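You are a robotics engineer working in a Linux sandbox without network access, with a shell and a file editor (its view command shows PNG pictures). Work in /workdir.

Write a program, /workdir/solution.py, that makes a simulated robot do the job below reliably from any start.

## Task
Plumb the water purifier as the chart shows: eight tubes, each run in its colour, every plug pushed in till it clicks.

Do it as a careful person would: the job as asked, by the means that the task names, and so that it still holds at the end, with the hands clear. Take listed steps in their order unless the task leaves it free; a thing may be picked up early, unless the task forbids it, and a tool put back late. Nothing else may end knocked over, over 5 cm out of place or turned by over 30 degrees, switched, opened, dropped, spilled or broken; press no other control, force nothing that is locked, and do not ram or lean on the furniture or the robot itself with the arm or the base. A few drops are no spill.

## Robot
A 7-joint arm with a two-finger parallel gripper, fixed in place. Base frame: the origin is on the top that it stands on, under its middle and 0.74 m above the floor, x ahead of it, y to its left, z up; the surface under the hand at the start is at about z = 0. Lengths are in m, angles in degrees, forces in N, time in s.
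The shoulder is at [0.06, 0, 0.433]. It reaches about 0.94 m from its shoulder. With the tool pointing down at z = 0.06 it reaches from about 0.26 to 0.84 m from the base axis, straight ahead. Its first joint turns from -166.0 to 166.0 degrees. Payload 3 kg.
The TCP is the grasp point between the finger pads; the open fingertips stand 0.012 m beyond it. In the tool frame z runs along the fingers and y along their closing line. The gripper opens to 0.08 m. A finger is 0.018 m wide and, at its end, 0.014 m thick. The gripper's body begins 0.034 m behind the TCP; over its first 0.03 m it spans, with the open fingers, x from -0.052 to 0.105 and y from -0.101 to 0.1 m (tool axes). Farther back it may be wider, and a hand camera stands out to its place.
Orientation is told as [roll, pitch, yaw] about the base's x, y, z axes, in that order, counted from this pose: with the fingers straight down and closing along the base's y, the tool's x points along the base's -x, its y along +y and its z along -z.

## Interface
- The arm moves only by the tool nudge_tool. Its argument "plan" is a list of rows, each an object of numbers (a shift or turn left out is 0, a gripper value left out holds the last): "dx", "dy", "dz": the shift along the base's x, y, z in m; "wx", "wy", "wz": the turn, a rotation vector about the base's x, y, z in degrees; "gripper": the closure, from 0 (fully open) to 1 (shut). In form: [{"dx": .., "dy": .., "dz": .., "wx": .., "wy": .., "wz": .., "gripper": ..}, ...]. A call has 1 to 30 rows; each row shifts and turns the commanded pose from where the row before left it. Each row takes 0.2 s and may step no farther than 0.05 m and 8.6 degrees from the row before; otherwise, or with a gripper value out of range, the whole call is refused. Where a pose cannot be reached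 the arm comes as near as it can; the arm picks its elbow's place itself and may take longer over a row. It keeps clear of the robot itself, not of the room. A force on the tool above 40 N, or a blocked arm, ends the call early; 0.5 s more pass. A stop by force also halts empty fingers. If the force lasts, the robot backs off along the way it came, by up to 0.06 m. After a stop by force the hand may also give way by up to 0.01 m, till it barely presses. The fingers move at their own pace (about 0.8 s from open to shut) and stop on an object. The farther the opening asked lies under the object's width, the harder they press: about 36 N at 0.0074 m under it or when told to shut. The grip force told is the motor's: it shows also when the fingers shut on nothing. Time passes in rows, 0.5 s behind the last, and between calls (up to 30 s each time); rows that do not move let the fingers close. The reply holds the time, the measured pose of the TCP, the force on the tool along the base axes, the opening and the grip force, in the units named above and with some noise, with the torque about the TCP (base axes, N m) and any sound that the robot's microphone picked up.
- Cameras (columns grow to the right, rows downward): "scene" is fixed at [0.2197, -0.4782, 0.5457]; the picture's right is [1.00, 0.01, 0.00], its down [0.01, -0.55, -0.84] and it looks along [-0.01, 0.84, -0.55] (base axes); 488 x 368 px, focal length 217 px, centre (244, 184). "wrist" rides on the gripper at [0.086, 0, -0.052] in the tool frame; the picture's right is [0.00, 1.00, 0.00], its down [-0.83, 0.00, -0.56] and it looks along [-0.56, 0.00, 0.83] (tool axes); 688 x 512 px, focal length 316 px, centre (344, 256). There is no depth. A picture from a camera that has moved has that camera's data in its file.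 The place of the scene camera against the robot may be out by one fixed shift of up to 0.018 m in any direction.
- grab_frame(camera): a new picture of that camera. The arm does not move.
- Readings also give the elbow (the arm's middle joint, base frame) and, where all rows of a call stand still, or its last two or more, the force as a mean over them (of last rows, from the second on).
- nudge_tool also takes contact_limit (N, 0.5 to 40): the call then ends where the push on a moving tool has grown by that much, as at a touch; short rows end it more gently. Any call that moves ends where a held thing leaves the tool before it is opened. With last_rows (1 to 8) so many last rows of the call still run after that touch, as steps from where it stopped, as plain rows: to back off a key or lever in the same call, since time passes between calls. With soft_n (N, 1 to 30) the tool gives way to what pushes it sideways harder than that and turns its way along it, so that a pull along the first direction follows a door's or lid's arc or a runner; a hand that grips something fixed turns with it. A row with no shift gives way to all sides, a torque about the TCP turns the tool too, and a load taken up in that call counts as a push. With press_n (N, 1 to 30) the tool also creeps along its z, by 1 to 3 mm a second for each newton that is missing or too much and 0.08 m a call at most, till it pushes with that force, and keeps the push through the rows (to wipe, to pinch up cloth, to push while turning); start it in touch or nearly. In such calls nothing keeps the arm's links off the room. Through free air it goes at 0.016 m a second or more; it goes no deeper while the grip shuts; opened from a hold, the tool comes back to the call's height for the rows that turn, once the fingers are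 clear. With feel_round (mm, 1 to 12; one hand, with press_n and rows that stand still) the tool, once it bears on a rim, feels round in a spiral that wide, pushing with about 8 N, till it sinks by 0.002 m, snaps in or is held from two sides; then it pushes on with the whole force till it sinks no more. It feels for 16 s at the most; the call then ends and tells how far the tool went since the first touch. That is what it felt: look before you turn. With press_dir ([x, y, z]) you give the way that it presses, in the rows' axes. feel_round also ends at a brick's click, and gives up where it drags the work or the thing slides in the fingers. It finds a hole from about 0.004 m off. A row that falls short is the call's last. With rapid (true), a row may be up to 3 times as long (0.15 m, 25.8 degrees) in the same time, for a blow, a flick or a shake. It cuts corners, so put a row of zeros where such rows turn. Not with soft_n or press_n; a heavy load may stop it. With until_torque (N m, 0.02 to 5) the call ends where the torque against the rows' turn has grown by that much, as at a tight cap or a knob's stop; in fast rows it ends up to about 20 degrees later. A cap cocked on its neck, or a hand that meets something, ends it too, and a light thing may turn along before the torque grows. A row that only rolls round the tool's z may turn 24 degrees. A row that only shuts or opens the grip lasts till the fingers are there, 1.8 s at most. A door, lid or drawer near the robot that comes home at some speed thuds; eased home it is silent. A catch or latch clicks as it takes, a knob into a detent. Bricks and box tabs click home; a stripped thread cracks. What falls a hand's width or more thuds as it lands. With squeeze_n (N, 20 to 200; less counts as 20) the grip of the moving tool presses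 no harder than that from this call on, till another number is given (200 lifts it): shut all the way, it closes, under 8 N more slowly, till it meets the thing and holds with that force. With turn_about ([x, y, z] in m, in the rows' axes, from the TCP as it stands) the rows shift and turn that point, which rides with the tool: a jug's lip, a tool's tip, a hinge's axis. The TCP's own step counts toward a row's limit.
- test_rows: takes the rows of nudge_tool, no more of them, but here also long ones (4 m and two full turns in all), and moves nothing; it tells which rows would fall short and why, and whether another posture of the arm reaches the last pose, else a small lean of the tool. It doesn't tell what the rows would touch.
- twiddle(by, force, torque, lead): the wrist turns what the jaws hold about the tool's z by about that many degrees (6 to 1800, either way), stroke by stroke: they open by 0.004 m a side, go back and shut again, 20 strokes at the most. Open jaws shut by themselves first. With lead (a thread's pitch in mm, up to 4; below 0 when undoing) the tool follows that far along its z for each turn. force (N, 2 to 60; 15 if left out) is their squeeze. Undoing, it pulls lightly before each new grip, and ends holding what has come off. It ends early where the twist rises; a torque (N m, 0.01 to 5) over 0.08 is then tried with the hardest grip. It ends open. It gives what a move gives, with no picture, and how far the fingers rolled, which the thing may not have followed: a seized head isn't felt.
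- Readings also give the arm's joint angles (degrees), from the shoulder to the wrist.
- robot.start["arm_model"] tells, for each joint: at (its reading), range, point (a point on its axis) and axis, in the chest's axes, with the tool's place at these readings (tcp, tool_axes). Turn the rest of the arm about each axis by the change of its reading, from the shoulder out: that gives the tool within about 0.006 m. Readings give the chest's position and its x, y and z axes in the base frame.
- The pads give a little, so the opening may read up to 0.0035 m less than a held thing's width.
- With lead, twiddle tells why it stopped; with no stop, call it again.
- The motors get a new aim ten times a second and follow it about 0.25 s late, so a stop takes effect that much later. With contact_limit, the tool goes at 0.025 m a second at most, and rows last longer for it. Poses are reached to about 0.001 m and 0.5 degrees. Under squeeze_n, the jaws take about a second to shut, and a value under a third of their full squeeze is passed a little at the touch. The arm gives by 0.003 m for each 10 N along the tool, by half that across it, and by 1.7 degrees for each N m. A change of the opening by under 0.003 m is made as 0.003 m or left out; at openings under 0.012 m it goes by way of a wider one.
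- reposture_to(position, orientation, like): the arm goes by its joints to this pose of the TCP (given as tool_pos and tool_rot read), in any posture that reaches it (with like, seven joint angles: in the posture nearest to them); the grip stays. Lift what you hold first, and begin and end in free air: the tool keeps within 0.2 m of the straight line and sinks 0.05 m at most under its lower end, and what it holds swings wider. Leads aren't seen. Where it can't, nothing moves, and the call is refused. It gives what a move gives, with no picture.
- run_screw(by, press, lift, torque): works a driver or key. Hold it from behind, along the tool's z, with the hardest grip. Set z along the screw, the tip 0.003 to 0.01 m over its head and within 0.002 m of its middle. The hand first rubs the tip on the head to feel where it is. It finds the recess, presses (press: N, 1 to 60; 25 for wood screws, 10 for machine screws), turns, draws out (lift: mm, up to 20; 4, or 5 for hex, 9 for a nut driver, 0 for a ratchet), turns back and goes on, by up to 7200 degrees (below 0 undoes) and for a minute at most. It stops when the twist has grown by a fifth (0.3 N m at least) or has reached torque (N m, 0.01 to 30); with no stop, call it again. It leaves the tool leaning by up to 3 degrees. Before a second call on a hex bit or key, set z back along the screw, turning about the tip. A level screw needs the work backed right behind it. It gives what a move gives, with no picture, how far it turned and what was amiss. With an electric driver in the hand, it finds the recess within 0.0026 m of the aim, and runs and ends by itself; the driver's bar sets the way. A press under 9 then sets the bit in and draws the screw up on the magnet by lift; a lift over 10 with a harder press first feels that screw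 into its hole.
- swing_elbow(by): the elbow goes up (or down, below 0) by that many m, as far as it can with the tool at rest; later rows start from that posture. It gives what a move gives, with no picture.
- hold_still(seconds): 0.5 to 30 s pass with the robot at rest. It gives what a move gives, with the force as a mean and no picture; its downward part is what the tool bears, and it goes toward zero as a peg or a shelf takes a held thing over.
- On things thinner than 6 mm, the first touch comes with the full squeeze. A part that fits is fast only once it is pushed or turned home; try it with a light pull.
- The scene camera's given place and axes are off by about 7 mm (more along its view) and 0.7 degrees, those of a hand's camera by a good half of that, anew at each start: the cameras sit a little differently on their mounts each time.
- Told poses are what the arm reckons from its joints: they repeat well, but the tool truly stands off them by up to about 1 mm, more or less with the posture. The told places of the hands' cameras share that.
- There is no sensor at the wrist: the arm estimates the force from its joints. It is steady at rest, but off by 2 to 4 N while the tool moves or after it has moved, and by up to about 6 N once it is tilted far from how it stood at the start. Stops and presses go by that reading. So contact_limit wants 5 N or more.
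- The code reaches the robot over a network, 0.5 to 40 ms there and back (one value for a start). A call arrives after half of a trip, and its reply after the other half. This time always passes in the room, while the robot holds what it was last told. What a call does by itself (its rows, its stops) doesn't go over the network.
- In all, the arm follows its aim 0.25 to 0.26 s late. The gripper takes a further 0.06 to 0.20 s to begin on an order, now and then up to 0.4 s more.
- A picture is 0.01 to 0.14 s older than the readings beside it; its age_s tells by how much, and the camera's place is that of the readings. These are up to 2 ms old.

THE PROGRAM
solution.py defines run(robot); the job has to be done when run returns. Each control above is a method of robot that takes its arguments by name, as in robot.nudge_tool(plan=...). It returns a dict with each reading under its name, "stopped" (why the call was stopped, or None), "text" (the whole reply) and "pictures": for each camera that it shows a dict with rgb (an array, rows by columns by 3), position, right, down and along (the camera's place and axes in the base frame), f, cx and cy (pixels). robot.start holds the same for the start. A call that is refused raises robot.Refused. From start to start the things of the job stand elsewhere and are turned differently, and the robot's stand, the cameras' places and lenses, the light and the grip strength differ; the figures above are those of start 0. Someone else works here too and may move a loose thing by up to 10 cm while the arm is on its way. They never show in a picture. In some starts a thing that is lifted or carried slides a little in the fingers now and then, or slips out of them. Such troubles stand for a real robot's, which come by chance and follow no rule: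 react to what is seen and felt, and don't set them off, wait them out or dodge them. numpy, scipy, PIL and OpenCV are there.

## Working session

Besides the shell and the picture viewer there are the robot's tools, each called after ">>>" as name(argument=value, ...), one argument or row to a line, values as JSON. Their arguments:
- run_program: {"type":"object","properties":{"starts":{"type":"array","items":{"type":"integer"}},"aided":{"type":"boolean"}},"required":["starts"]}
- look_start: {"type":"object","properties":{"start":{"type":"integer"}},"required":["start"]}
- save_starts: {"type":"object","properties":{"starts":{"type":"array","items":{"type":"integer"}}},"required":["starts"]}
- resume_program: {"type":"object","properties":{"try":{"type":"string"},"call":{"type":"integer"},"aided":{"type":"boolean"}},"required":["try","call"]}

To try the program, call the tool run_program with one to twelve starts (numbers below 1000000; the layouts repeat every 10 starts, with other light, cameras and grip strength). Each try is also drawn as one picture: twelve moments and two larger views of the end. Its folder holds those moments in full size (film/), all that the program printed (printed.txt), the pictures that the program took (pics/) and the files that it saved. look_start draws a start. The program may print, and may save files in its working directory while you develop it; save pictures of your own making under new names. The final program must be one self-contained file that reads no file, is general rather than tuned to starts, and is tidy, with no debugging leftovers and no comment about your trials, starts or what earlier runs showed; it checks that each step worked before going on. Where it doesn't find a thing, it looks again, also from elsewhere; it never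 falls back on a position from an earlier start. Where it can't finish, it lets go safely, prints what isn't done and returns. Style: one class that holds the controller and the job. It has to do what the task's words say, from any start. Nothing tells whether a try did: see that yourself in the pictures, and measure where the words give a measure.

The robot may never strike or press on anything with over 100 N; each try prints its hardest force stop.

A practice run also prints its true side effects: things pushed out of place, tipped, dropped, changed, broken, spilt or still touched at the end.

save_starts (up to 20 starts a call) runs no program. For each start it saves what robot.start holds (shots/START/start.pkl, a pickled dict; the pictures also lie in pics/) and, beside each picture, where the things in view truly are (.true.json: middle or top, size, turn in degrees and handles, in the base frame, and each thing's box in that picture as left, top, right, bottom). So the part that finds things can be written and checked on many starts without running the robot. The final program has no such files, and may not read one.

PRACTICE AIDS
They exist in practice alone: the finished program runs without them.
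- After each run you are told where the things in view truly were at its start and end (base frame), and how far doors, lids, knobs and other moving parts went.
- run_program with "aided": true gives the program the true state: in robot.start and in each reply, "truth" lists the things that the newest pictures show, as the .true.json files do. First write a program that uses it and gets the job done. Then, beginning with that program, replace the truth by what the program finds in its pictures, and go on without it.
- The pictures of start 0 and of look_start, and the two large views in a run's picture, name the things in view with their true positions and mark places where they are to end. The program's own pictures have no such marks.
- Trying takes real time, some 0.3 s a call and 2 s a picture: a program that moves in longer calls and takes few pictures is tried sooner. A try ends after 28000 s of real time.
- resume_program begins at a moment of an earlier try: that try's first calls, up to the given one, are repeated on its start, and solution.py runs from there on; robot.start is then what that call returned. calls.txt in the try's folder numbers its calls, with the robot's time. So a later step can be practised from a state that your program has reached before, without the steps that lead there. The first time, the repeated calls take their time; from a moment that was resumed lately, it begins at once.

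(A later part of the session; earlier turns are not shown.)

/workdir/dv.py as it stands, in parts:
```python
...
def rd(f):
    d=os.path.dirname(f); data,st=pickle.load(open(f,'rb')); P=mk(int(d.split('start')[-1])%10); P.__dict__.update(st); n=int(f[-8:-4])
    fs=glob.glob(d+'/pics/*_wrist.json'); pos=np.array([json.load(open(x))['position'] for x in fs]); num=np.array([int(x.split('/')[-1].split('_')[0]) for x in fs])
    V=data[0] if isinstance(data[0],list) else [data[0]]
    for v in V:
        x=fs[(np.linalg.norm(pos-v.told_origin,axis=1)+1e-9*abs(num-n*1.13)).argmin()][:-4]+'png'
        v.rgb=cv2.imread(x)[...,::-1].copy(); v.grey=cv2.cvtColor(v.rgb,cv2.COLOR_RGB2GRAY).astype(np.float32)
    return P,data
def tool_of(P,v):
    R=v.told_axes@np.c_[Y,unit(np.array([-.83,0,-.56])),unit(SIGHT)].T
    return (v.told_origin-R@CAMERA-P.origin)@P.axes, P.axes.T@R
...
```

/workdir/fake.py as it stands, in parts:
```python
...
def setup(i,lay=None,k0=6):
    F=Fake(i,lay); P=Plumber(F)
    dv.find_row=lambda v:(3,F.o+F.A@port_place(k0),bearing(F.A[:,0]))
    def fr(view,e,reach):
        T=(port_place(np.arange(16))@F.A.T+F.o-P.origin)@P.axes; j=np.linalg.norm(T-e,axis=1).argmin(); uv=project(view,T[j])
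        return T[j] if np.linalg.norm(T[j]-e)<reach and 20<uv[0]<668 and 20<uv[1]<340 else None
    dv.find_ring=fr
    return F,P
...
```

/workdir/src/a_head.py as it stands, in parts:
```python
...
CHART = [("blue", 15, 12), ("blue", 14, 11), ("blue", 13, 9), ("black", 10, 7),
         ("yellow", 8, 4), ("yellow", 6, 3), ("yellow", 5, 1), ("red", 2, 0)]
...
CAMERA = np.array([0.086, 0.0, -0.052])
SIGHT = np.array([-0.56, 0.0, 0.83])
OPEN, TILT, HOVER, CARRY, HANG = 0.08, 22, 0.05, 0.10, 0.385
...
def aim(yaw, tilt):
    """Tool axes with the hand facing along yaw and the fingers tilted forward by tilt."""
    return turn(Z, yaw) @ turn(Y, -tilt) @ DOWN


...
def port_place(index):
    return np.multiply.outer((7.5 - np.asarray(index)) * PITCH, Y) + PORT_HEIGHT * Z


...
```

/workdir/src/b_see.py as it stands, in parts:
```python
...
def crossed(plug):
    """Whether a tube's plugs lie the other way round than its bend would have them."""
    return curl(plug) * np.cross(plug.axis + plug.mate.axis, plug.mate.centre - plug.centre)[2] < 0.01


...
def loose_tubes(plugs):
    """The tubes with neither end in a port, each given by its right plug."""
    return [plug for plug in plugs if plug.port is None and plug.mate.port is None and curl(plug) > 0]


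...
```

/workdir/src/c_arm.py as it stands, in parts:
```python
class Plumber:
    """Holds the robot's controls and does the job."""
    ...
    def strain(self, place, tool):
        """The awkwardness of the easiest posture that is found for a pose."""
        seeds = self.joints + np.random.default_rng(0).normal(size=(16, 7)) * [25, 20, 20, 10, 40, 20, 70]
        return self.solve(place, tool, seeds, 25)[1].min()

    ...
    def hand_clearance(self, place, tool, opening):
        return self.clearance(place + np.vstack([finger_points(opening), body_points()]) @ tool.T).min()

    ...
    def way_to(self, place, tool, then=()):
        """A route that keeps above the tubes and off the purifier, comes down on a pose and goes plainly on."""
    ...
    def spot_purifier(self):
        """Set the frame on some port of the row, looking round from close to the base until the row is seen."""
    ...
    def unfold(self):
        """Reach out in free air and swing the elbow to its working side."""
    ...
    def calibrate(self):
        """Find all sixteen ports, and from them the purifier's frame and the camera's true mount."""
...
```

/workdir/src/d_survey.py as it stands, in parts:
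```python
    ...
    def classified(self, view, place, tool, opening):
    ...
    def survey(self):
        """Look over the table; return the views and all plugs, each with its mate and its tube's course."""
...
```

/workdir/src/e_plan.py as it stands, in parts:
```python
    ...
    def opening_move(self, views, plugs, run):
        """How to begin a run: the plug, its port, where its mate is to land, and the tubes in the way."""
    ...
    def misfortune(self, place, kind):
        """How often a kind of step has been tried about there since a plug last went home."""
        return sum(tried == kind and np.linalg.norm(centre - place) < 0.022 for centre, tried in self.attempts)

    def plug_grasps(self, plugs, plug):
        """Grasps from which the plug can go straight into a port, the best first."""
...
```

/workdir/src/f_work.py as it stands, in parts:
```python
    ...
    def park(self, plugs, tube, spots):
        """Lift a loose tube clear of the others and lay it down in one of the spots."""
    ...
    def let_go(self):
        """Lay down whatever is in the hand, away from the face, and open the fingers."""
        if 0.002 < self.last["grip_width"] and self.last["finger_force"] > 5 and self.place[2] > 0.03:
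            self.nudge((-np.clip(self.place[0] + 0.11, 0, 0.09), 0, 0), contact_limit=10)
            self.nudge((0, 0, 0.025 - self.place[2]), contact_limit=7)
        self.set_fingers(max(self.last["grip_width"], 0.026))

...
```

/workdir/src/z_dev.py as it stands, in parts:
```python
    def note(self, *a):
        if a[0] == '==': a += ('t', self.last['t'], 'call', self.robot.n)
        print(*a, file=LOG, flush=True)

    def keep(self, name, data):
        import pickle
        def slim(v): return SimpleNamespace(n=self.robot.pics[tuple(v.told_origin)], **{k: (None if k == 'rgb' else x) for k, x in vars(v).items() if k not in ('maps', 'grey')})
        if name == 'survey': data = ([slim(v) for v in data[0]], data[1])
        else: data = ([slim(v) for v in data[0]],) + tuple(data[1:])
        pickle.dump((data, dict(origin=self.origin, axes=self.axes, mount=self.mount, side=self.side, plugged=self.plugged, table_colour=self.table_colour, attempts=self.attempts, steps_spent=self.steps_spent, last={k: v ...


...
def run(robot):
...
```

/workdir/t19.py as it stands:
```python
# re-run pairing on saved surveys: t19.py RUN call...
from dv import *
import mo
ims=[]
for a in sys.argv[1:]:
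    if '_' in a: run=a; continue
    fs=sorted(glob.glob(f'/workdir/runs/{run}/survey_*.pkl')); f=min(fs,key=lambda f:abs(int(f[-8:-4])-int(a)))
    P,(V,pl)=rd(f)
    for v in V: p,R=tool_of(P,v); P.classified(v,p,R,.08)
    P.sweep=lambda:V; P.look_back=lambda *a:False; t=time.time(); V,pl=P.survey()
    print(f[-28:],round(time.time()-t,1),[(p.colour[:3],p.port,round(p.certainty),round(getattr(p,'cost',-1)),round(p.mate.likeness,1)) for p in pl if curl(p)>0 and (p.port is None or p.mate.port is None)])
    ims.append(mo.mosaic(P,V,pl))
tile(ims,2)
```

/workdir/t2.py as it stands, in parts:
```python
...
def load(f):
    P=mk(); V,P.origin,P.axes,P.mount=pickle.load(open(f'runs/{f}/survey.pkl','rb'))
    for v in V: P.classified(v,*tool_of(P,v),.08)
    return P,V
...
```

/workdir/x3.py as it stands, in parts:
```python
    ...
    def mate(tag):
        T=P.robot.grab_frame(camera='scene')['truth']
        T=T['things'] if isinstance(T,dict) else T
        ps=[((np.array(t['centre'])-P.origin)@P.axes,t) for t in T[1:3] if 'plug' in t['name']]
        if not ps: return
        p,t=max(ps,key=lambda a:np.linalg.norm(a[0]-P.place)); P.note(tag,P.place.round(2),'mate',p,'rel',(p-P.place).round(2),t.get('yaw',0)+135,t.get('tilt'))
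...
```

```bash
cd /workdir && cat > t23.py <<'E'
from fake import *
Plumber.note=lambda s,*a:None
for i in (0,1,2,3,5,9):
    F,P=setup(i,None,6); P.spot_purifier(); P.unfold(); P.calibrate()
    out=[]
    for yaw,tilt,dist in ((30,20,.25),(-30,20,.25),(40,25,.27),(-40,25,.27),(20,20,.22),(-20,20,.22)):
        r=''
        for idx in (2,5,8,11,14):
            tool=aim(yaw,tilt); place=port_place(idx)-tool@(CAMERA+dist*SIGHT)
            c=P.hand_clearance(place,tool,OPEN); r+='c' if c<.02 else ('Y' if P.way_to(place,tool)[0] else '-')
        out.append(f'{yaw}:{r}')
    print(i,*out,place)
E
python3 t23.py
```

```text
0 30:YYYYY -30:YYYYY 40:YYYYY -40:YYYYY 20:YYYYY -20:YYYYY [-0.075 -0.285  0.15 ]
1 30:YYYYY -30:YYYYY 40:Y-YYY -40:YYYY- 20:YYYYY -20:YYYYY [-0.075 -0.285  0.15 ]
2 30:YYYY- -30:YYYYY 40:YYYY- -40:-YYYY 20:YYYYY -20:YYYYY [-0.075 -0.285  0.15 ]
3 30:YYYYY -30:YYYYY 40:YYYYY -40:YYYYY 20:YYYYY -20:YYYYY [-0.075 -0.285  0.15 ]
5 30:YYYYY -30:-YYYY 40:YYYY- -40:-YYYY 20:YYYYY -20:YYYYY [-0.075 -0.285  0.15 ]
9 30:YYYYY -30:-YYYY 40:YY-YY -40:YY-YY 20:YYYYY -20:-YYYY [-0.075 -0.285  0.15 ]
```

```bash
cd /workdir && python3 lg.py '032_start96' | cut -c1-170
```

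```text
##### 032_start96 steps 50 refused 0
34 blu-15 PARK blu -104,-237,7,-43° st44 g1.4 to -70,-425 0.2 0.36 1
89 blu-15 PARK bla -97,-50,8,63° st44 g1.2 to -290,75 0.6 0.36 1
154 blu-15 @-75,-374,10,8° H S21,-9,-0 e OK
224 blu=12 @-55,-243,8,34° L S22,-10,-1 e OK
281 blu-11 @-155,261,8,33° H S22,-9,1 e OK
354 blu=14 @-98,-297,10,-52° |T the port is out of reach
386 blu=14 @-102,-304,9,-53° |T something was under the hand
418 blu=14 MOVE -102,-306,13,-55° st8 g0.3 to -60,-308 -0 1.6 1
462 blu=14 @-62,-313,8,-34° |T the port is out of reach
498 blu=14 @-63,-314,8,-35° |T the port is out of reach
528 blu=14 PARK yel -115,-116,13,159° st8 g0.2 to -100,210 0.2 0.38 0.5 |T something was under the hand
561 blu=14 @-63,-316,11,-37° |T the port is out of reach
598 blu=14 PARK yel -118,-115,11,138° st8 g1.8 to -290,245 0.6 0.38 0.5 |T something was under the hand
626 blu=14 MOVE -64,-317,8,-37° st44 g0.8 to -75,-278 -20 3.7 1
667 blu=14 @-87,-307,9,-47° |T the port is out of reach
"736 blu=14 PARK yel -120,-112,11,135° st8 g1.2 to -70,285 0.2 0.38 1 |T something was under the hand
771 blu=14 @-87,-308,8,-49° |T the port is out of reach
807 blu=14 @-88,-309,9,-50° |T the port is out of reach
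844 blu=14 PARK yel -111,-350,245,-123° st44 g1.2 to -70,420 0.4 0.36 1 |T the fingers closed to 0.0 m
870 blu=14 @-89,-311,13,-52° L S21,-10,-6 S20,-9,-6 e OK
936 blu-13 PARK yel -89,34,11,49° st107 g1.8 to -100,285 0.2 0.32 1
992 blu-13 PARK yel -121,-109,12,134° st53 g2.6 to -100,420 0.4 0.26 1
1053 blu-13 @-75,-440,28,17° |T the plug is not where it was
1083 blu-13 PARK blu -70,-446,10,15° st44 g0.7 to -70,-130 0.1 0.36 1
1147 blu-13 PARK blu -69,-132,8,0° st44 g0.7 to -100,-140 0.1 0.36 1
1199 blu-13 PARK blu -101,-143,8,0° st44 g0.8 to -100,-110 0.1 0.36 1
1252 blu-13 PARK blu -103,-91,8,-21° st44 g0.7 to -70,-25 0.1 0.36 1
1307 blu-13 PARK blu -73,-27,7,-3° st44 g0.7 to -100,-5 0.1 0.36 1
1362 blu-13 PARK blu -101,-6,7,-1° st44 g0.7 to -70,5 0.1 0.36 1
1417 blu-13 PARK blu -66,-22,8,16° st53 g0.9 to -70,-490 0.2 0.35 1
1474 blu-13 PARK blu -74,-483,8,-29° st44 g0.8 to -70,55 0.2 0.36 1
1536 blu-13 PARK blu -73,26,7,9° st53 g1.1 to -100,-40 0.2 0.35 1
1591 blu-13 PARK blu -100,-51,8,1° st44 g0.7 to -70,-520 0.3 0.36 1
1655 blu-13 PARK blu -71,-525,9,-0° st53 g0.8 to -100,-520 0.3 0.35 1
1708 blu-13 PARK blu -103,-534,9,-11° st44 g0.7 to -100,-480 0.4 0.36 1
1761 blu-13 PARK blu -101,-482,8,-2° st44 g0.7 to -70,-460 0.5 0.36 1
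1814 blu-13 PARK blu -71,-462,9,-2° st44 g1.1 to -70,20 0.6 0.36 1
1881 blu-13 PARK blu -72,35,7,-23° st44 g1.2 to -100,-65 0.7 0.36 1
1937 blu-13 @-96,-98,8,17° g0.74/0/22 H S22,-10,0 e OK
1999 blu=9 @-81,-129,7,31° L S21,-9,-0 e OK
2055 bla-10 @-295,10,9,-11° L S19,-9,-0 e OK
2108 bla=7 @-189,60,8,86° L S22,-9,0 e OK
2169 yel-8 PARK red -53,196,8,29° st44 g1.0 to -70,-490 0.5 0.36 1
2226 yel-8 @-96,252,8,10° H S22,-8,3 e no(-0.2,12.7,-11.1) OK
2297 yel=4 @-57,102,8,38° L S20,-10,-0 e OK
2351 yel-6 @-79,319,8,-10° H S21,-9,0 e OK
2416 yel=3 @-93,224,7,52° L S20,-9,1 e OK
2472 yel-5 PARK yel -110,394,8,-37° st8 g0.2 to -100,325 0.1 0.38 1
2518 yel-5 @-106,228,8,-15° H S21,-8,1 e OK
```

```bash
cd /workdir && python3 t19.py 032_start96 1199 1536 032_start93 1232 1507 | cut -c1-250
```

```text
/032_start96/survey_1199.pkl 5.7 [('red', None, 142, 15, np.float64(1.0)), ('yel', None, 133, 13, np.float64(1.0)), ('yel', None, 129, 14, np.float64(1.0)), ('yel', None, 129, 14, np.float64(1.0)), ('bla', None, 100, 26, np.float64(0.9)), ('blu', Non
/032_start96/survey_1536.pkl 6.4 [('red', None, 139, 13, np.float64(1.0)), ('yel', None, 135, 12, np.float64(1.0)), ('yel', None, 130, 14, np.float64(1.0)), ('yel', None, 136, 12, np.float64(1.0)), ('bla', None, 96, 24, np.float64(0.9)), ('blu', None
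/032_start93/survey_1232.pkl 5.1 [('red', None, 142, 14, np.float64(1.0)), ('yel', None, 142, 10, np.float64(1.0)), ('yel', None, 139, 11, np.float64(1.0)), ('yel', None, 142, 12, np.float64(1.0)), ('bla', None, 112, 23, np.float64(0.9)), ('blu', Non
/032_start93/survey_1507.pkl 5.3 [('red', None, 142, 14, np.float64(1.0)), ('yel', None, 143, 11, np.float64(1.0)), ('yel', None, 141, 12, np.float64(1.0)), ('yel', None, 13, 11, np.float64(1.0)), ('bla', None, 101, 23, np.float64(0.9))]
```

View /workdir/v/a.png

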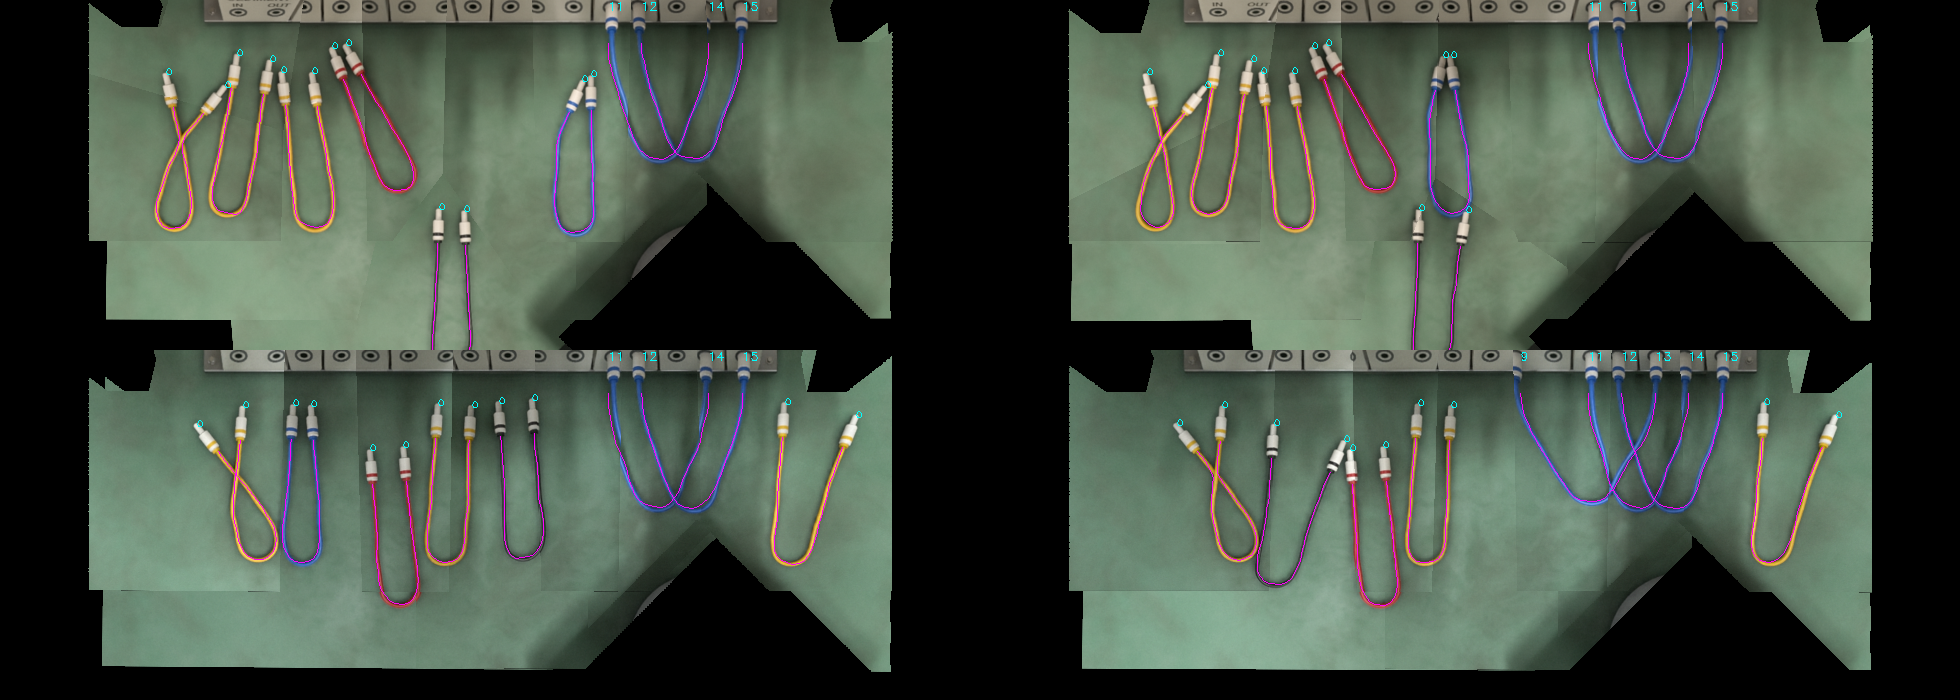

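```bash
cd /workdir && cat > t24.py <<'E'
from dv import *
for f in sys.argv[1:]:
    P,(V,pl)=rd(f'runs/032_start{f.split(":")[0]}/survey_{int(f.split(":")[1]):04d}.pkl')
    for v in V: p,R=tool_of(P,v); P.classified(v,p,R,.08)
    runs=[run for run in CHART if not P.plugged>=set(run[1:])]
    m=P.opening_move(V,pl,runs[0]); print(f,m.plug.pose,m.port,m.zone,m.cost,[(t.colour,t.centre) for t in m.in_way],'crossed',crossed(m.plug),'mis',P.misfortune(m.plug.centre,'pick'),P.steps_spent[runs[0]])
    G=P.plug_grasps(pl,m.plug); print(len(G),[round(g.cost,1) for g in G[:5]], P.joints, P.place)
    for g in G[:1]: print('strain',P.strain(g.place,g.tool), bool(P.way_to(g.place+HOVER*Z,g.tool,[(g.place,g.tool)])[0]))
E
python3 t24.py 93:1460 93:1507 93:1551; grep -n -A3 'call 1507' runs/032_start93/log.txt | cut -c1-200
```

```text
93:1460 [-0.063 -0.06   0.009  3.206  0.956] 10 (-0.09999999999999999, 0.02500000000000001) 3.1217072357616176 [] crossed False mis 0 0
0 [] [ 56.6  61.7 -55.9  80.8  66.5  83.8  34.5] [-0.109  0.37   0.21 ]
93:1507 [ -0.12    0.19    0.008 336.623   3.992] 10 (-0.09999999999999999, 0.02500000000000001) 4.042004895276465 [] crossed False mis 0 1
0 [] [ 47.5  55.7 -90.2 162.2  56.2  68.4 -56.1] [-0.11  -0.348  0.21 ]
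93:1551 [ -0.094   0.182   0.008 334.268   0.431] 10 (-0.09999999999999999, 0.02500000000000001) 4.028762607062232 [] crossed False mis 0 2
0 [] [ 49.6  59.  -89.9 162.3  58.8  71.6 -56.6] [-0.11  -0.338  0.21 ]
178:== black -> 10 found 16 cert 100 like 0.89 t 2288.6 call 1507
179-PARK black [-0.099  0.283  0.008 -2.793  2.008] st 0.008 g 0.2 to [-0.07   0.285] c 0.2 top 0.38 1
180-down [ 0.2 -0.6  0.2] False
181-== black -> 10 found 16 cert 93 like 0.89 t 2362.4 call 1551
```

```bash
cd /workdir && cat pk.py; python3 pk.py '032_*' p | sort -k3,3 | cut -c1-120 | head -100
```

```text
# landing stats of parks and hauls
import sys,re,glob,pickle,numpy as np
from dv import *
N=lambda l:[float(x) for x in re.findall(r'-?\d+\.?\d*(?:e-?\d+)?',l)]
R=[];H=[]
def cross(p): return (p.mate.centre-p.centre)@np.cross(Z,unit(p.axis+p.mate.axis))*curl(p)
for d in sorted(glob.glob('/workdir/runs/'+sys.argv[1])):
    fs=sorted(glob.glob(d+'/survey_*.pkl')); ns=[int(f[-8:-4]) for f in fs]; L=open(d+'/log.txt').read().split('== ')[1:]
    for blk in L:
        head=blk.split('\n')[0].split(); n=int(head[-1])
        if 'TROUBLE' in blk or n not in ns or ns.index(n)+1==len(ns): continue
        a=pickle.load(open(fs[ns.index(n)],'rb'))[0][1]; b=pickle.load(open(fs[ns.index(n)+1],'rb'))[0][1]
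        m=re.search(r'PARK (\w+) (.*)',blk)
        if m:
            v=N(m[2]); p=min(a,key=lambda q:np.linalg.norm(q.centre-v[:3])); s=curl(p); to=np.array(v[7:9])
            q=min((q for q in b if q.colour==m[1] and q.port is None),key=lambda q:np.linalg.norm(q.centre[:2]-to))
            R.append((v[5],f"{d[-2:]}:{n} st{v[5]*1e3:.0f} top{v[10]} w{cross(p)*1e3:.0f} > held {(q.centre[0]-to[0])*1e3:.0f},{(q.centre[1]-to[1])*s*1e3:.0f},{wrapped(q.pose[3])*s:.0f}° mate {(q.mate.centre[0]-to[0])*1e3:.0f},{(q.mate.centre[1]-to[1])*s*1e3:.0f},{wrapped(q.mate.pose[3])*s:.0f}° curl{curl(q)*s:.0f} w{cross(q)*1e3:.0f}"))
        elif head[1]=='->' and 'push True' in blk:
            port=int(head[2]); v=N(re.search('relook (.*)',blk)[1]); p=min(a,key=lambda q:np.linalg.norm(q.centre-v[:3])); q=next(q for q in b if q.port==port); s=curl(p)
            H.append((cross(p),f"{d[-2:]}:{n} p{port} top{re.search(r'bring .* top (.*)',blk)[1]} w{cross(p)*1e3:.0f} z{p.centre[2]*1e3:.0f} > {q.mate.centre[0]*1e3:.0f},{(q.mate.centre[1]-q.centre[1])*s*1e3:.0f},{wrapped(q.mate.pose[3])*s:.0f}°"))
if 'p' in sys.argv[2]:
    for r in sorted(R): print(r[1])
if 'h' in sys.argv[2]: print(' | '.join(h[1] for h in sorted(H)))
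94:829 st62 top0.26 w17 > held -10,37,29° mate -23,78,27° curl1 w42
96:992 st53 top0.26 w17 > held -11,-27,-38° mate 1,38,16° curl-1 w-66
91:1642 st44 top0.27 w-65 > held 1,8,1° mate -9,-36,-29° curl1 w-45
98:550 st170 top0.29 w-28 > held 2,-10,-24° mate -12,-46,-21° curl-1 w39
91:546 st134 top0.31 w-35 > held -2,-10,-9° mate 2,28,-12° curl1 w38
92:874 st134 top0.31 w-31 > held -3,-13,-8° mate 1,31,-9° curl1 w44
94:542 st125 top0.31 w-23 > held -2,-8,-4° mate 2,25,-7° curl1 w33
92:305 st116 top0.32 w19 > held -1,-4,2° mate -3,32,-1° curl1 w36
93:1043 st116 top0.32 w15 > held -3,-4,-3° mate -25,46,41° curl-1 w-54
96:936 st107 top0.32 w24 > held 5,-10,-9° mate 4,34,-10° curl1 w44
99:325 st116 top0.32 w116 > held 1,1,-4° mate -5,72,0° curl1 w71
99:433 st116 top0.32 w111 > held -5,-2,-8° mate -2,50,-4° curl1 w51
98:843 st98 top0.33 w73 > held 6,-4,25° mate -2,-47,3° curl-1 w40
90:382 st53 top0.35 w24 > held -1,1,0° mate -5,41,-4° curl1 w39
94:432 st53 top0.35 w17 > held 0,-2,1° mate 0,30,-3° curl1 w32
94:486 st53 top0.35 w45 > held 0,-3,-2° mate -42,65,64° curl-1 w-80
96:1417 st53 top0.35 w24 > held -4,7,-29° mate -3,-14,-8° curl-1 w20
96:1536 st53 top0.35 w19 > held -0,-11,1° mate -3,11,-24° curl1 w21
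96:1655 st53 top0.35 w19 > held -4,8,-30° mate -3,-14,-11° curl-1 w20
97:616 st53 top0.35 w27 > held -1,-1,-1° mate -1,25,-8° curl1 w26
98:1438 st53 top0.35 w23 > held -1,0,2° mate -1,28,-5° curl1 w28
98:237 st62 top0.35 w27 > held -32,-13,-15° mate -75,-55,-113° curl1 w-58
91:1101 st44 top0.36 w-77 > held 1,-2,-2° mate -28,-66,-48° curl-1 w70
91:924 st44 top0.36 w25 > held -1,1,2° mate -4,40,0° curl1 w39
92:228 st44 top0.36 w29 > held -2,1,5° mate -2,29,-4° curl1 w28
92:50 st44 top0.36 w26 > held -1,0,3° mate -2,29,-4° curl1 w29
92:544 st44 top0.36 w27 > held -0,1,2° mate -1,33,-4° curl1 w32
93:1144 st44 top0.36 w22 > held -1,-0,2° mate -2,28,-5° curl1 w28
93:1187 st44 top0.36 w28 > held -1,1,2° mate -2,30,-5° curl1 w28
93:1232 st44 top0.36 w28 > held -0,2,4° mate -2,30,-2° curl1 w28
93:1290 st44 top0.36 w28 > held -0,1,4° mate -2,31,-2° curl1 w30
94:377 st44 top0.36 w38 > held 0,-1,5° mate -1,31,-1° curl1 w32
94:723 st44 top0.36 w-79 > held -2,1,-11° mate -22,66,48° curl-1 w-68
95:225 st44 top0.36 w24 > held -2,-0,4° mate -2,32,-5° curl1 w32
96:1083 st44 top0.36 w20 > held 1,-2,0° mate -3,20,-20° curl1 w21
96:1147 st44 top0.36 w21 > held -1,-3,0° mate -6,17,-23° curl1 w20
96:1199 st44 top0.36 w20 > held 1,-3,0° mate -3,19,-21° curl1 w20
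96:1252 st44 top0.36 w20 > held -3,2,3° mate 4,24,-19° curl1 w23
96:1307 st44 top0.36 w23 > held -1,1,1° mate 5,22,-21° curl1 w22
96:1362 st44 top0.36 w22 > held -3,4,5° mate 4,27,-16° curl1 w24
96:1474 st44 top0.36 w20 > held -3,10,12° mate -3,29,-9° curl1 w19
96:1591 st44 top0.36 w21 > held -1,-5,-0° mate -3,15,-25° curl1 w19
96:1708 st44 top0.36 w20 > held -1,-2,-2° mate -4,20,-23° curl1 w20
96:1761 st44 top0.36 w20 > held -1,-2,-2° mate -4,21,-23° curl1 w22
96:1814 st44 top0.36 w22 > held 1,-5,-1° mate -2,15,-23° curl1 w19
96:1881 st44 top0.36 w19 > held -2,1,1° mate 4,33,-17° curl1 w32
96:2169 st44 top0.36 w22 > held -3,1,-2° mate -1,32,-4° curl1 w30
96:34 st44 top0.36 w23 > held -2,2,1° mate 2,22,-20° curl1 w20
96:89 st44 top0.36 w26 > held -1,1,1° mate -4,38,-3° curl1 w38
97:315 st44 top0.36 w28 > held -1,0,1° mate -2,35,-6° curl1 w35
97:376 st44 top0.36 w33 > held 0,-0,3° mate -2,26,-2° curl1 w27
97:679 st44 top0.36 w26 > held -0,-0,2° mate -2,31,-2° curl1 w32
97:988 st44 top0.36 w38 > held -3,1,4° mate 0,30,-14° curl1 w29
98:1177 st44 top0.36 w25 > held -0,6,9° mate -2,34,1° curl1 w27
98:1341 st44 top0.36 w27 > held -0,8,12° mate -3,33,3° curl1 w25
98:1388 st44 top0.36 w25 > held -1,10,13° mate -3,33,2° curl1 w23
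98:1494 st44 top0.36 w28 > held -1,1,3° mate -1,31,-3° curl1 w30
98:1544 st44 top0.36 w30 > held -2,0,1° mate -1,30,-4° curl1 w30
98:1597 st44 top0.36 w30 > held -1,1,1° mate -1,31,-5° curl1 w30
98:1774 st44 top0.36 w22 > held 0,0,2° mate -3,34,-5° curl1 w34
98:891 st44 top0.36 w47 > held 1,-0,2° mate -0,32,-7° curl1 w32
99:1054 st44 top0.36 w35 > held -14,-23,-40° mate -32,68,50° curl-1 w-92
99:1263 st44 top0.36 w15 > held -4,-3,-10° mate 13,-21,23° curl-1 w19
99:542 st44 top0.36 w110 > held 2,0,2° mate 3,42,-1° curl1 w42
90:323 st8 top0.38 w49 > held -0,3,6° mate -22,101,25° curl1 w100
90:38 st8 top0.38 w48 > held 27,-76,-12° mate 19,-123,-11° curl-1 w48
90:569 st8 top0.38 w48 > held -5,-6,-1° mate -1,93,14° curl1 w97
90:750 st8 top0.38 w48 > held -2,-1,9° mate -46,96,28° curl1 w106
91:1693 st8 top0.38 w-45 > held -1,-1,-1° mate -13,-44,-34° curl1 w-45
91:1738 st8 top0.38 w-45 > held -0,-1,-2° mate -13,-43,-34° curl1 w-45
91:1786 st8 top0.38 w-45 > held 1,2,4° mate -25,102,26° curl1 w103
91:395 st8 top0.38 w-44 > held 31,-28,-22° mate -40,-92,-82° curl1 w-95
91:445 st8 top0.38 w48 > held -0,4,4° mate -22,92,26° curl1 w90
91:497 st8 top0.38 w43 > held -1,0,10° mate -41,94,30° curl1 w102
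91:57 st8 top0.38 w43 > held 0,2,3° mate -29,108,31° curl1 w110
91:726 st8 top0.38 w-82 > held -1,-0,-2° mate -25,-60,-44° curl1 w-65
92:487 st8 top0.38 w48 > held 1,1,4° mate -23,104,28° curl1 w106
92:809 st8 top0.38 w48 > held -0,1,3° mate -12,73,13° curl1 w73
93:1094 st8 top0.38 w52 > held -0,3,5° mate -15,97,23° curl1 w96
93:1460 st8 top0.38 w48 > held 1,2,3° mate -20,95,23° curl1 w95
93:1507 st8 top0.38 w95 > held -1,6,3° mate -24,103,26° curl1 w99
93:1551 st8 top0.38 w99 > held 1,4,7° mate -39,101,32° curl1 w106
93:1733 st8 top0.38 w48 > held 1,3,5° mate -22,101,26° curl1 w101
93:1787 st8 top0.38 w48 > held 1,5,4° mate -23,105,26° curl1 w103
93:207 st8 top0.38 w48 > held 0,1,-1° mate -40,124,35° curl1 w129
94:38 st8 top0.38 w48 > held 2,-0,1° mate -33,116,32° curl1 w122
94:781 st8 top0.38 w-68 > held 1,-0,4° mate 21,61,-3° curl1 w61
95:415 st8 top0.38 w48 > held -4,3,19° mate -62,94,37° curl1 w108
95:469 st8 top0.38 w53 > held -0,4,5° mate -25,106,26° curl1 w105
95:921 st8 top0.38 w82 > held -0,0,3° mate -12,80,15° curl1 w81
96:2472 st8 top0.38 w-66 > held -0,1,1° mate -6,97,15° curl1 w96
97:41 st8 top0.38 w48 > held 2,-2,-8° mate -5,101,16° curl1 w103
97:566 st8 top0.38 w48 > held 1,1,2° mate -14,88,20° curl1 w88
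98:428 st8 top0.38 w-58 > held -3,-2,-3° mate 110,61,-30° curl1 w92
98:492 st8 top0.38 w82 > held 0,2,3° mate -18,93,21° curl1 w93
98:54 st8 top0.38 w48 > held 3,1,4° mate -15,91,21° curl1 w92
98:948 st8 top0.38 w47 > held 0,2,3° mate -25,107,28° curl1 w108
98:996 st8 top0.38 w108 > held 1,2,4° mate -24,104,26° curl1 w105
99:1116 st8 top0.38 w-92 > held -2,1,-7° mate -105,-72,-119° curl1 w-125
99:1165 st8 top0.38 w-125 > held 2,-3,6° mate 33,2,-39° curl1 w14
```

```bash
cd /workdir && cat mkx.py; cat x3.py; python3 lg.py '032_start92' | head -8 | cut -c1-150; python3 pk.py '032_*' h
```

```text
# mkx.py RUN CALL STEPS [exp.py]: build a solution that goes on from a saved survey
import sys,glob,pickle,base64,os
from dv import *
run,call,steps=sys.argv[1:4]
f=min(glob.glob(f'/workdir/runs/{run}/survey_*.pkl'),key=lambda f:abs(int(f[-8:-4])-int(call)))
_,st=pickle.load(open(f,'rb')); st.pop('last'); start=pickle.load(open(f"/workdir/shots/{int(run.split('start')[-1])%10}/start.pkl",'rb'))
start={k:start[k] for k in ('arm_model','chest position','chest axes')}
src=''.join(open(x).read() for x in sorted(glob.glob('/workdir/src/[a-m]_*.py')))+open('/workdir/src/z_dev.py').read()
src+=f'''
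STEPS={steps}
import pickle,base64
ST,START=pickle.loads(base64.b64decode({base64.b64encode(pickle.dumps((st,start)))!r}))
def resume(P): P.plumb()
{open(sys.argv[4]).read() if len(sys.argv)>4 else ''}
def run(robot):
    import time
    np.set_printoptions(precision=3, suppress=True, linewidth=200)
    C=Counter(robot); C.start=START; C.n={int(f[-8:-4])}; P=Plumber(C); P.__dict__.update(ST); P.last=C.hold_still(seconds=.5)
    try: resume(P)
    except Exception:
        import traceback; traceback.print_exc(file=LOG); LOG.flush(); print('CRASH')
    print('END', len(P.plugged), P.last['t'], round(time.process_time()))
'''
open('/workdir/solution.py','w').write(src); print(f)
def resume(P):
    def mate(tag):
        T=P.robot.grab_frame(camera='scene')['truth']
        T=T['things'] if isinstance(T,dict) else T
        ps=[((np.array(t['centre'])-P.origin)@P.axes,t) for t in T[1:3] if 'plug' in t['name']]
        if not ps: return
        p,t=max(ps,key=lambda a:np.linalg.norm(a[0]-P.place)); P.note(tag,P.place.round(2),'mate',p,'rel',(p-P.place).round(2),t.get('yaw',0)+135,t.get('tilt'))
    for side,hx,dy in ((0,-.05,0),(1,-.05,0),(0,-.09,.1)):
      for attempt in range(3):
       try:
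        views,plugs=P.survey(); P.keep('survey',(views,plugs))
        bl=sorted((p for p in plugs if p.colour=='red'),key=lambda p:p.centre[1]); P.note('red',*[p.pose for p in bl])
        grip=P.pick(views,plugs,bl[side])
        if grip is None: grip=P.pick(views,plugs,bl[1-side])
        if grip is None: P.note('nopick'); break
        tool=aim(0,22); y0=P.place[1]
        for z in (.1,.2,.3,.36,.42): P.carry(P.route([(np.r_[-.08,y0,z],tool)])); mate('up')
        for z in (.40,.34,.28,.22,.16,.10): P.carry(P.route([(np.r_[hx,.33+dy*max(0,.28-z)/.18,z],tool)])); mate('dn')
        P.carry(P.route([(np.r_[-.07,.43 if side or dy else .24,.08],tool)])); P.nudge((0,0,-.06),contact_limit=8); mate('end')
        P.set_fingers(.028); break
       except Trouble as e: P.note('T',e); P.let_go()
    views,plugs=P.survey(); P.keep('survey',(views,plugs))
##### 032_start92 steps 30 refused 1
50 blu-15 PARK blu -77,-194,9,27° st44 g0.8 to -290,195 0.9 0.36 1
112 blu-15 @-162,-245,8,1° H S19,-8,1 e OK
177 blu=12 @-31,-268,8,19° L S21,-8,1 e OK
228 blu-11 PARK blu -291,195,8,-3° st44 g0.7 to -290,195 0.9 0.36 1
277 blu-11 PARK yel -162,254,8,0° st98 g1.6 to -290,290 1 0.33 1 |T something was under the hand
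305 blu-11 PARK yel -162,254,8,-0° st116 g2.2 to -290,220 1 0.32 1
357 blu-11 @-63,289,9,-24° H S20,-9,1 e OK
91:1517 p3 top0.38 w-140 z8 > -158,-136,-102° | 97:1333 p2 top0.38 w29 z9 > -84,136,36° | 93:1339 p13 top0.38 w30 z8 > -68,138,37° | 98:1648 p5 top0.38 w30 z8 > -97,157,49° | 97:729 p10 top0.38 w32 z9 > -68,133,41° | 95:288 p11 top0.38 w32 z9 > -82,141,42° | 94:1377 p2 top0.38 w32 z8 > -72,133,42° | 96:1937 p13 top0.38 w32 z8 > -81,135,31° | 92:601 p13 top0.1 w32 z8 > -88,147,47° | 94:594 p13 top0.38 w33 z8 > -94,149,52° | 98:1823 p2 top0.38 w34 z8 > -75,135,41° | 97:1180 p5 top0.38 w34 z9 > -97,156,48° | 92:112 p15 top0.38 w36 z8 > -31,92,19° | 92:1186 p5 top0.38 w36 z8 > -98,153,48° | 94:1251 p5 top0.38 w36 z8 > -91,151,45° | 91:1961 p2 top0.38 w38 z10 > -58,125,36° | 91:601 p13 top0.38 w38 z9 > -90,141,44° | 98:601 p13 top0.38 w39 z8 > -89,143,51° | 90:625 p10 top0.38 w39 z9 > -47,113,30° | 90:947 p6 top0.38 w42 z8 > -86,147,49° | 94:888 p10 top0.38 w42 z8 > -72,123,35° | 92:928 p8 top0.38 w44 z9 > -67,133,42° | 96:2226 p8 top0.38 w44 z8 > -57,126,38° | 95:526 p13 top0.38 w47 z8 > -103,157,56° | 96:2351 p6 top0.38 w47 z8 > -93,152,52° | 97:90 p15 top0.1 w47 z8 > -23,68,9° | 95:46 p15 top0.1 w47 z8 > -26,125,28° | 90:86 p15 top0.38 w48 z8 > -47,116,31° | 96:154 p15 top0.38 w48 z10 > -55,117,34° | 90:198 p11 top0.38 w48 z8 > -88,133,45° | 95:802 p8 top0.1 w48 z9 > -76,154,42° | 95:983 p6 top0.38 w48 z8 > -91,152,51° | 91:117 p15 top0.38 w48 z8 > -50,114,31° | 94:84 p12 top0.38 w48 z8 > -64,127,39° | 92:357 p11 top0.38 w48 z9 > -90,131,47° | 93:94 p15 top0.38 w48 z9 > -55,117,34° | 94:1124 p6 top0.38 w48 z8 > -87,150,49° | 97:1046 p6 top0.38 w48 z8 > -91,151,51° | 97:432 p13 top0.38 w48 z8 > -92,145,49° | 96:281 p11 top0.38 w48 z8 > -98,129,52° | 92:702 p10 top0.1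 w49 z8 > -42,97,26° | 98:1226 p3 top0.38 w49 z8 > -99,132,53° | 98:118 p15 top0.38 w50 z8 > -60,134,34° | 93:1957 p6 top0.38 w54 z8 > -23,-6,14° | 94:1006 p8 top0.38 w61 z8 > -68,112,19° | 96:2055 p10 top0.1 w65 z9 > -189,180,86° | 99:1496 p13 top0.38 w66 z9 > -23,132,13° | 99:83 p15 top0.38 w69 z8 > -20,106,37° | 91:1154 p6 top0.38 w70 z8 > -34,63,48° | 92:1312 p2 top0.34 w73 z8 > -60,-36,-51° | 97:870 p8 top0.38 w77 z8 > -73,135,44° | 95:1262 p2 top0.38 w81 z9 > -62,123,35° | 91:787 p10 top0.38 w90 z11 > -48,104,27° | 98:294 p11 top0.38 w91 z8 > -101,138,50° | 98:740 p10 top0.1 w94 z8 > -22,155,4° | 90:1098 p5 top0.38 w95 z8 > -93,151,46° | 90:804 p8 top0.38 w100 z8 > -54,121,32° | 97:196 p11 top0.38 w102 z9 > -79,130,42° | 91:981 p8 top0.38 w102 z8 > -45,108,28° | 93:1834 p8 top0.38 w103 z8 > -70,132,43° | 91:1835 p5 top0.38 w103 z9 > -96,150,49° | 95:1120 p5 top0.38 w105 z8 > -86,146,41° | 98:1046 p8 top0.38 w105 z8 > -67,129,40° | 93:1605 p10 top0.38 w106 z9 > -65,128,39° | 92:1063 p6 top0.38 w106 z8 > -87,150,50° | 95:661 p10 top0.38 w107 z9 > -92,125,45° | 90:439 p13 top0.38 w107 z8 > -89,147,50° | 90:1229 p2 top0.38 w107 z9 > -64,121,38° | 91:236 p14 top0.38 w111 z9 > -65,126,30° | 99:851 p14 top0.38 w117 z9 > -105,151,51° | 94:202 p11 top0.38 w121 z8 > -96,136,54° | 93:257 p11 top0.38 w129 z10 > -95,127,50°
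```

```bash
cd /workdir && cat > x4.py <<'E'
def resume(P):
    old=Plumber.hauls; lg=Plumber.loose_grasps
    V={}
    def hauls(s,place,tool,side,goal,goal_tool,landing,station):
        shrink=max(0.65,1-1.5*station)
        for poses in old(s,place,tool,side,goal,goal_tool,landing,station):
            for k in (-3,-2): poses[k][0][1]+=side*V['off']
            poses[-2][0][2]=min(poses[-2][0][2],V['z']*shrink); poses[-1][0][2]=V['z2']*shrink
            yield poses
    Plumber.hauls=hauls
    Plumber.loose_grasps=lambda s,pl,p:[g for g in lg(s,pl,p) if g.station>V['st']]
    at=np.array([-.077,-.194,0])
    for k,(off,z,z2,st) in enumerate([(.045,.31,.16,.04),(.045,.25,.12,.04),(0,.25,.12,.04),(.025,.25,.12,.04),(.025,.2,.08,.04),(.045,.25,.12,.11),(.025,.25,.12,.11),(.045,.31,.16,.11),None or (0,0,0,0)]):
        V.update(off=off,z=z,z2=z2,st=st)
        views,plugs=P.survey(); P.keep('survey',(views,plugs))
        tube=min((t for t in loose_tubes(plugs) if t.colour=='blue'),key=lambda t:np.linalg.norm(t.centre-at))
        P.note('==',V,'now',tube.pose,tube.mate.pose-tube.pose)
        if not z: break
        at=np.array([-.1,-.3-.05*(k%2),.0075])
        try: P.park(plugs,tube,[(0,at,0)])
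        except Trouble as e: P.note('T',e); P.let_go()
E
python3 mkx.py 032_start92 50 5 x4.py; grep -n "survey\|^4[5-9] \|^5[0-2] " runs/032_start92/calls.txt | cut -c1-80 | head
```

```text
/workdir/runs/032_start92/survey_0050.pkl
45:45 46.5 s reposture_to
46:46 46.5 s grab_frame
47:47 47.8 s reposture_to
48:48 47.8 s grab_frame
49:49 49.6 s reposture_to
50:50 49.6 s grab_frame
51:51 58.2 s reposture_to
52:52 59.4 s reposture_to
```

```bash
cd /workdir && python3 mo.py 032_start92 50 2>&1 | tail -1
```

```text
(no output)
```

View /workdir/v/a.png

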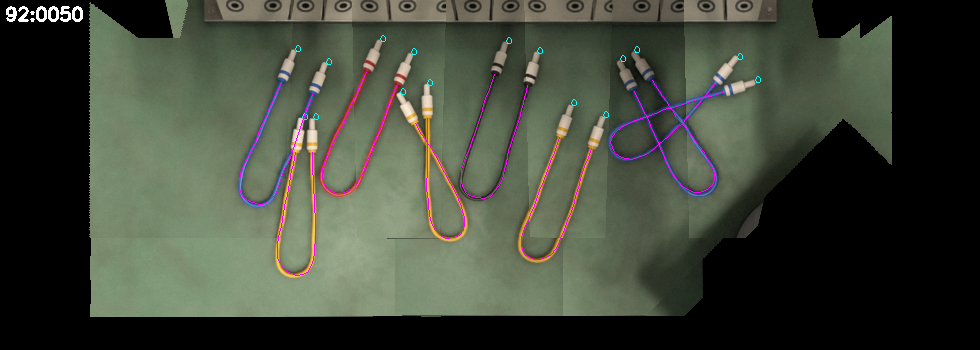

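```bash
cd /workdir && sed -i 's/at=np.array(\[-.1,-.3-.05\*(k%2),.0075\])/at=np.array([-.29,.04+.04*(k%2),.0075])/' x4.py && python3 mkx.py 032_start92 50 5 x4.py
```

```text
/workdir/runs/032_start92/survey_0050.pkl
```

>>> resume_program(
  try="032_start92",
  call=50,
)

```text
start 92: the program ran to its end; ended at 731 s after 416 calls; force stops 0; side effects: none; picture: runs/033_start92/film.png
truly, at the start (base frame, m): red tube middle [0.59, 0.333, 0.004]; stem plug middle [0.657, 0.23, 0.008], turned -159.0 degrees; stem plug middle [0.612, 0.213, 0.008], turned -158.0 degrees; yellow tube middle [0.568, 0.471, 0.004]; stem plug middle [0.652, 0.386, 0.014], turned -145.0 degrees; stem plug middle [0.639, 0.373, 0.008], turned -135.0 degrees; yellow tube middle [0.463, 0.295, 0.006]; stem plug middle [0.571, 0.251, 0.011], turned 75.0 degrees; stem plug middle [0.557, 0.222, 0.008], turned 47.0 degrees; yellow tube middle [0.324, 0.2, 0.004]; stem plug middle [0.397, 0.102, 0.008], turned -155.0 degrees; stem plug middle [0.354, 0.081, 0.008], turned -155.0 degrees; black tube middle [0.449, 0.2, 0.004]; stem plug middle [0.526, 0.104, 0.008], turned -154.0 degrees; stem plug middle [0.483, 0.082, 0.008], turned -151.0 degrees; blue tube middle [0.663, 0.428, 0.004]
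truly, at the end (base frame, m): red tube middle [0.59, 0.333, 0.004]; stem plug middle [0.657, 0.23, 0.008], turned -158.0 degrees; stem plug middle [0.612, 0.213, 0.008], turned -158.0 degrees; yellow tube middle [0.568, 0.471, 0.004]; stem plug middle [0.652, 0.386, 0.014], turned -145.0 degrees; stem plug middle [0.639, 0.373, 0.008], turned -135.0 degrees; yellow tube middle [0.463, 0.291, 0.005]; stem plug middle [0.572, 0.251, 0.011], turned 76.0 degrees; stem plug middle [0.559, 0.221, 0.008], turned 47.0 degrees; yellow tube middle [0.324, 0.2, 0.004]; stem plug middle [0.354, 0.081, 0.008], turned -155.0 degrees; black tube middle [0.449, 0.2, 0.004]; stem plug middle [0.526, 0.104, 0.008], turned -154.0 degrees; stem plug middle [0.483, 0.082, 0.008], turned -151.0 degrees; blue tube middle [0.663, 0.428, 0.004]; stem plug middle [0.733, 0.327, 0.008], turned -157.0 degrees
END 0 731.0 92
```

```bash
cd /workdir && grep -v '^down' runs/033_start92/log.txt | cut -c1-200
```

```text
== {'off': 0.045, 'z': 0.31, 'z2': 0.16, 'st': 0.04} now [-0.062 -0.216  0.008 33.784 -1.631] [-0.014  0.022  0.    -7.598 -1.455] t 60.6 call 65
PARK blue [-0.062 -0.216  0.008 33.784 -1.631] st 0.044 g 0.9 to [-0.29  0.04] c 0 top 0.36 1
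== {'off': 0.045, 'z': 0.25, 'z2': 0.12, 'st': 0.04} now [-0.291  0.041  0.014  2.169  4.539] [-0.026  0.116 -0.006 23.074 -8.999] t 178.8 call 128
PARK blue [-0.291  0.041  0.014  2.169  4.539] st 0.044 g 0.8 to [-0.29  0.08] c 0 top 0.36 1
== {'off': 0, 'z': 0.25, 'z2': 0.12, 'st': 0.04} now [-0.291  0.094  0.008 10.725  1.168] [ -0.01    0.029  -0.    -12.112  -1.135] t 268.8 call 179
PARK blue [-0.291  0.094  0.008 10.725  1.168] st 0.044 g 2.5 to [-0.29  0.04] c 0 top 0.36 1
== {'off': 0.025, 'z': 0.25, 'z2': 0.12, 'st': 0.04} now [-0.291  0.041  0.014  2.56   5.058] [-0.003  0.053 -0.007 -0.742 -3.672] t 351.9 call 231
PARK blue [-0.291  0.041  0.014  2.56   5.058] st 0.053 g 1.3 to [-0.29  0.08] c 0 top 0.35 1
== {'off': 0.025, 'z': 0.2, 'z2': 0.08, 'st': 0.04} now [-0.29   0.093  0.008  9.367  1.68 ] [ -0.011   0.026  -0.    -12.782  -1.388] t 437.6 call 282
PARK blue [-0.29   0.093  0.008  9.367  1.68 ] st 0.044 g 4.2 to [-0.29  0.04] c 0 top 0.36 1
== {'off': 0.045, 'z': 0.25, 'z2': 0.12, 'st': 0.11} now [-0.29   0.038  0.014 -2.233  1.943] [ 0.008  0.056 -0.006  2.61  -2.138] t 525.4 call 336
PARK blue [-0.29   0.038  0.014 -2.233  1.943] st 0.179 g 3.1 to [-0.29  0.08] c 0 top 0.28 1
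T the fingers closed to 0.0 m
== {'off': 0.025, 'z': 0.25, 'z2': 0.12, 'st': 0.11} now [-0.298  0.07   0.014 -2.735  2.929] [-0.002  0.048 -0.006 -0.181 -2.603] t 570.3 call 368
PARK blue [-0.298  0.07   0.014 -2.735  2.929] st 0.116 g 2.9 to [-0.29  0.04] c 0 top 0.32 1
== {'off': 0.045, 'z': 0.31, 'z2': 0.16, 'st': 0.11} now [-0.291  0.033  0.014 -4.271  5.794] [-0.004  0.059 -0.006  5.379 -4.631] t 652.5 call 417
PARK blue [-0.294  0.093  0.008  1.108  1.162] st 0.125 g 3.2 to [-0.29   0.155] c 0 top 0.31 1
== {'off': 0, 'z': 0, 'z2': 0, 'st': 0} now [-0.295  0.151  0.008  1.327  1.978] [ -0.03   -0.07    0.001 313.673   5.992] t 731.0 call 466
```

```bash
cd /workdir && python3 - <<'E'
from dv import *
for f in ('runs/032_start90/survey_0038.pkl','runs/032_start97/survey_0041.pkl','runs/032_start95/survey_0046.pkl'):
    pl=pickle.load(open(f,'rb'))[0][1]
    print(f,[(p.colour[:3],int(p.centre[1]*1e3),int(p.course[:,0].min()*1e3),int(p.course[p.course[:,0].argmin(),1]*1e3)) for p in loose_tubes(pl)])
E
```

```text
runs/032_start90/survey_0038.pkl [('red', 113, -311, 217), ('yel', 23, -259, 86), ('yel', -157, -289, -26), ('yel', 297, -327, 298), ('bla', -57, -305, -28), ('blu', 245, -235, 350), ('blu', -255, -260, -194), ('blu', -369, -244, -380)]
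runs/032_start97/survey_0041.pkl [('red', 110, -321, 126), ('yel', 23, -246, 40), ('yel', 327, -253, 302), ('yel', -177, -307, -145), ('bla', -61, -285, -107), ('blu', -279, -257, -236), ('blu', -365, -279, -346), ('blu', 203, -317, 203)]
runs/032_start95/survey_0046.pkl [('red', 126, -330, 190), ('yel', 50, -245, 161), ('yel', 307, -276, 295), ('yel', -144, -334, -88), ('bla', -73, -246, -103), ('blu', 193, -253, 161), ('blu', -280, -294, -297), ('blu', -387, -319, -344)]
```

```bash
cd /workdir && sed -i 's/at=np.array(\[-.29,.04+.04\*(k%2),.0075\])/at=np.array([-.07,-.47+.03*(k%2),.0075])/; s/at=np.array(\[-.077,-.194,0\])/at=np.array([-.08,-.38,0])/' x4.py && sed -i 's/enumerate(\[.*\]):/enumerate([(.045,.31,.16,.04),(.045,.25,.12,.04),(0,.25,.12,.04),(.025,.25,.12,.04),(.025,.31,.16,.04),(.025,.2,.08,.04),(.045,.25,.12,.11),(.025,.31,.16,.11),(.045,.31,.16,.11),(.045,.31,.16,.07),(0,0,0,0)]):/' x4.py && python3 mkx.py 032_start97 41 5 x4.py
```

```text
/workdir/runs/032_start97/survey_0041.pkl
```

>>> resume_program(
  try="032_start97",
  call=41,
)

```text
start 97: the program ran to its end; ended at 605 s after 274 calls; force stops 0; side effects: ro blue tube is still touched; ro blue tube is still touched; picture: runs/034_start97/film.png
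truly, at the start (base frame, m): red tube middle [0.494, 0.268, 0.004]; stem plug middle [0.6, 0.204, 0.008], turned -132.0 degrees; stem plug middle [0.566, 0.17, 0.008], turned -132.0 degrees; yellow tube middle [0.675, 0.353, 0.004]; stem plug middle [0.792, 0.317, 0.008], turned -118.0 degrees; stem plug middle [0.769, 0.275, 0.008], turned -118.0 degrees; yellow tube middle [0.486, 0.155, 0.004]; stem plug middle [0.59, 0.09, 0.008], turned -133.0 degrees; stem plug middle [0.558, 0.055, 0.008], turned -133.0 degrees; yellow tube middle [0.304, 0.058, 0.006]; stem plug middle [0.391, -0.023, 0.008], turned -144.0 degrees; stem plug middle [0.372, -0.044, 0.008], turned -136.0 degrees; black tube middle [0.363, 0.093, 0.007]; stem plug middle [0.484, 0.067, 0.007], turned -112.0 degrees; stem plug middle [0.464, 0.029, 0.007], turned -110.0 degrees; blue tube middle [0.557, 0.324, 0.004]
truly, at the end (base frame, m): red tube middle [0.494, 0.268, 0.004]; stem plug middle [0.6, 0.204, 0.008], turned -132.0 degrees; stem plug middle [0.566, 0.17, 0.008], turned -132.0 degrees; yellow tube middle [0.675, 0.353, 0.004]; stem plug middle [0.792, 0.317, 0.008], turned -118.0 degrees; stem plug middle [0.769, 0.275, 0.008], turned -118.0 degrees; yellow tube middle [0.486, 0.155, 0.004]; stem plug middle [0.59, 0.09, 0.008], turned -133.0 degrees; stem plug middle [0.558, 0.055, 0.008], turned -133.0 degrees; yellow tube middle [0.304, 0.058, 0.006]; stem plug middle [0.391, -0.023, 0.008], turned -144.0 degrees; stem plug middle [0.372, -0.044, 0.008], turned -136.0 degrees; black tube middle [0.363, 0.093, 0.007]; stem plug middle [0.484, 0.067, 0.007], turned -112.0 degrees; stem plug middle [0.464, 0.029, 0.007], turned -110.0 degrees; blue tube middle [0.557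, 0.324, 0.004]
END 0 605.5 389
```

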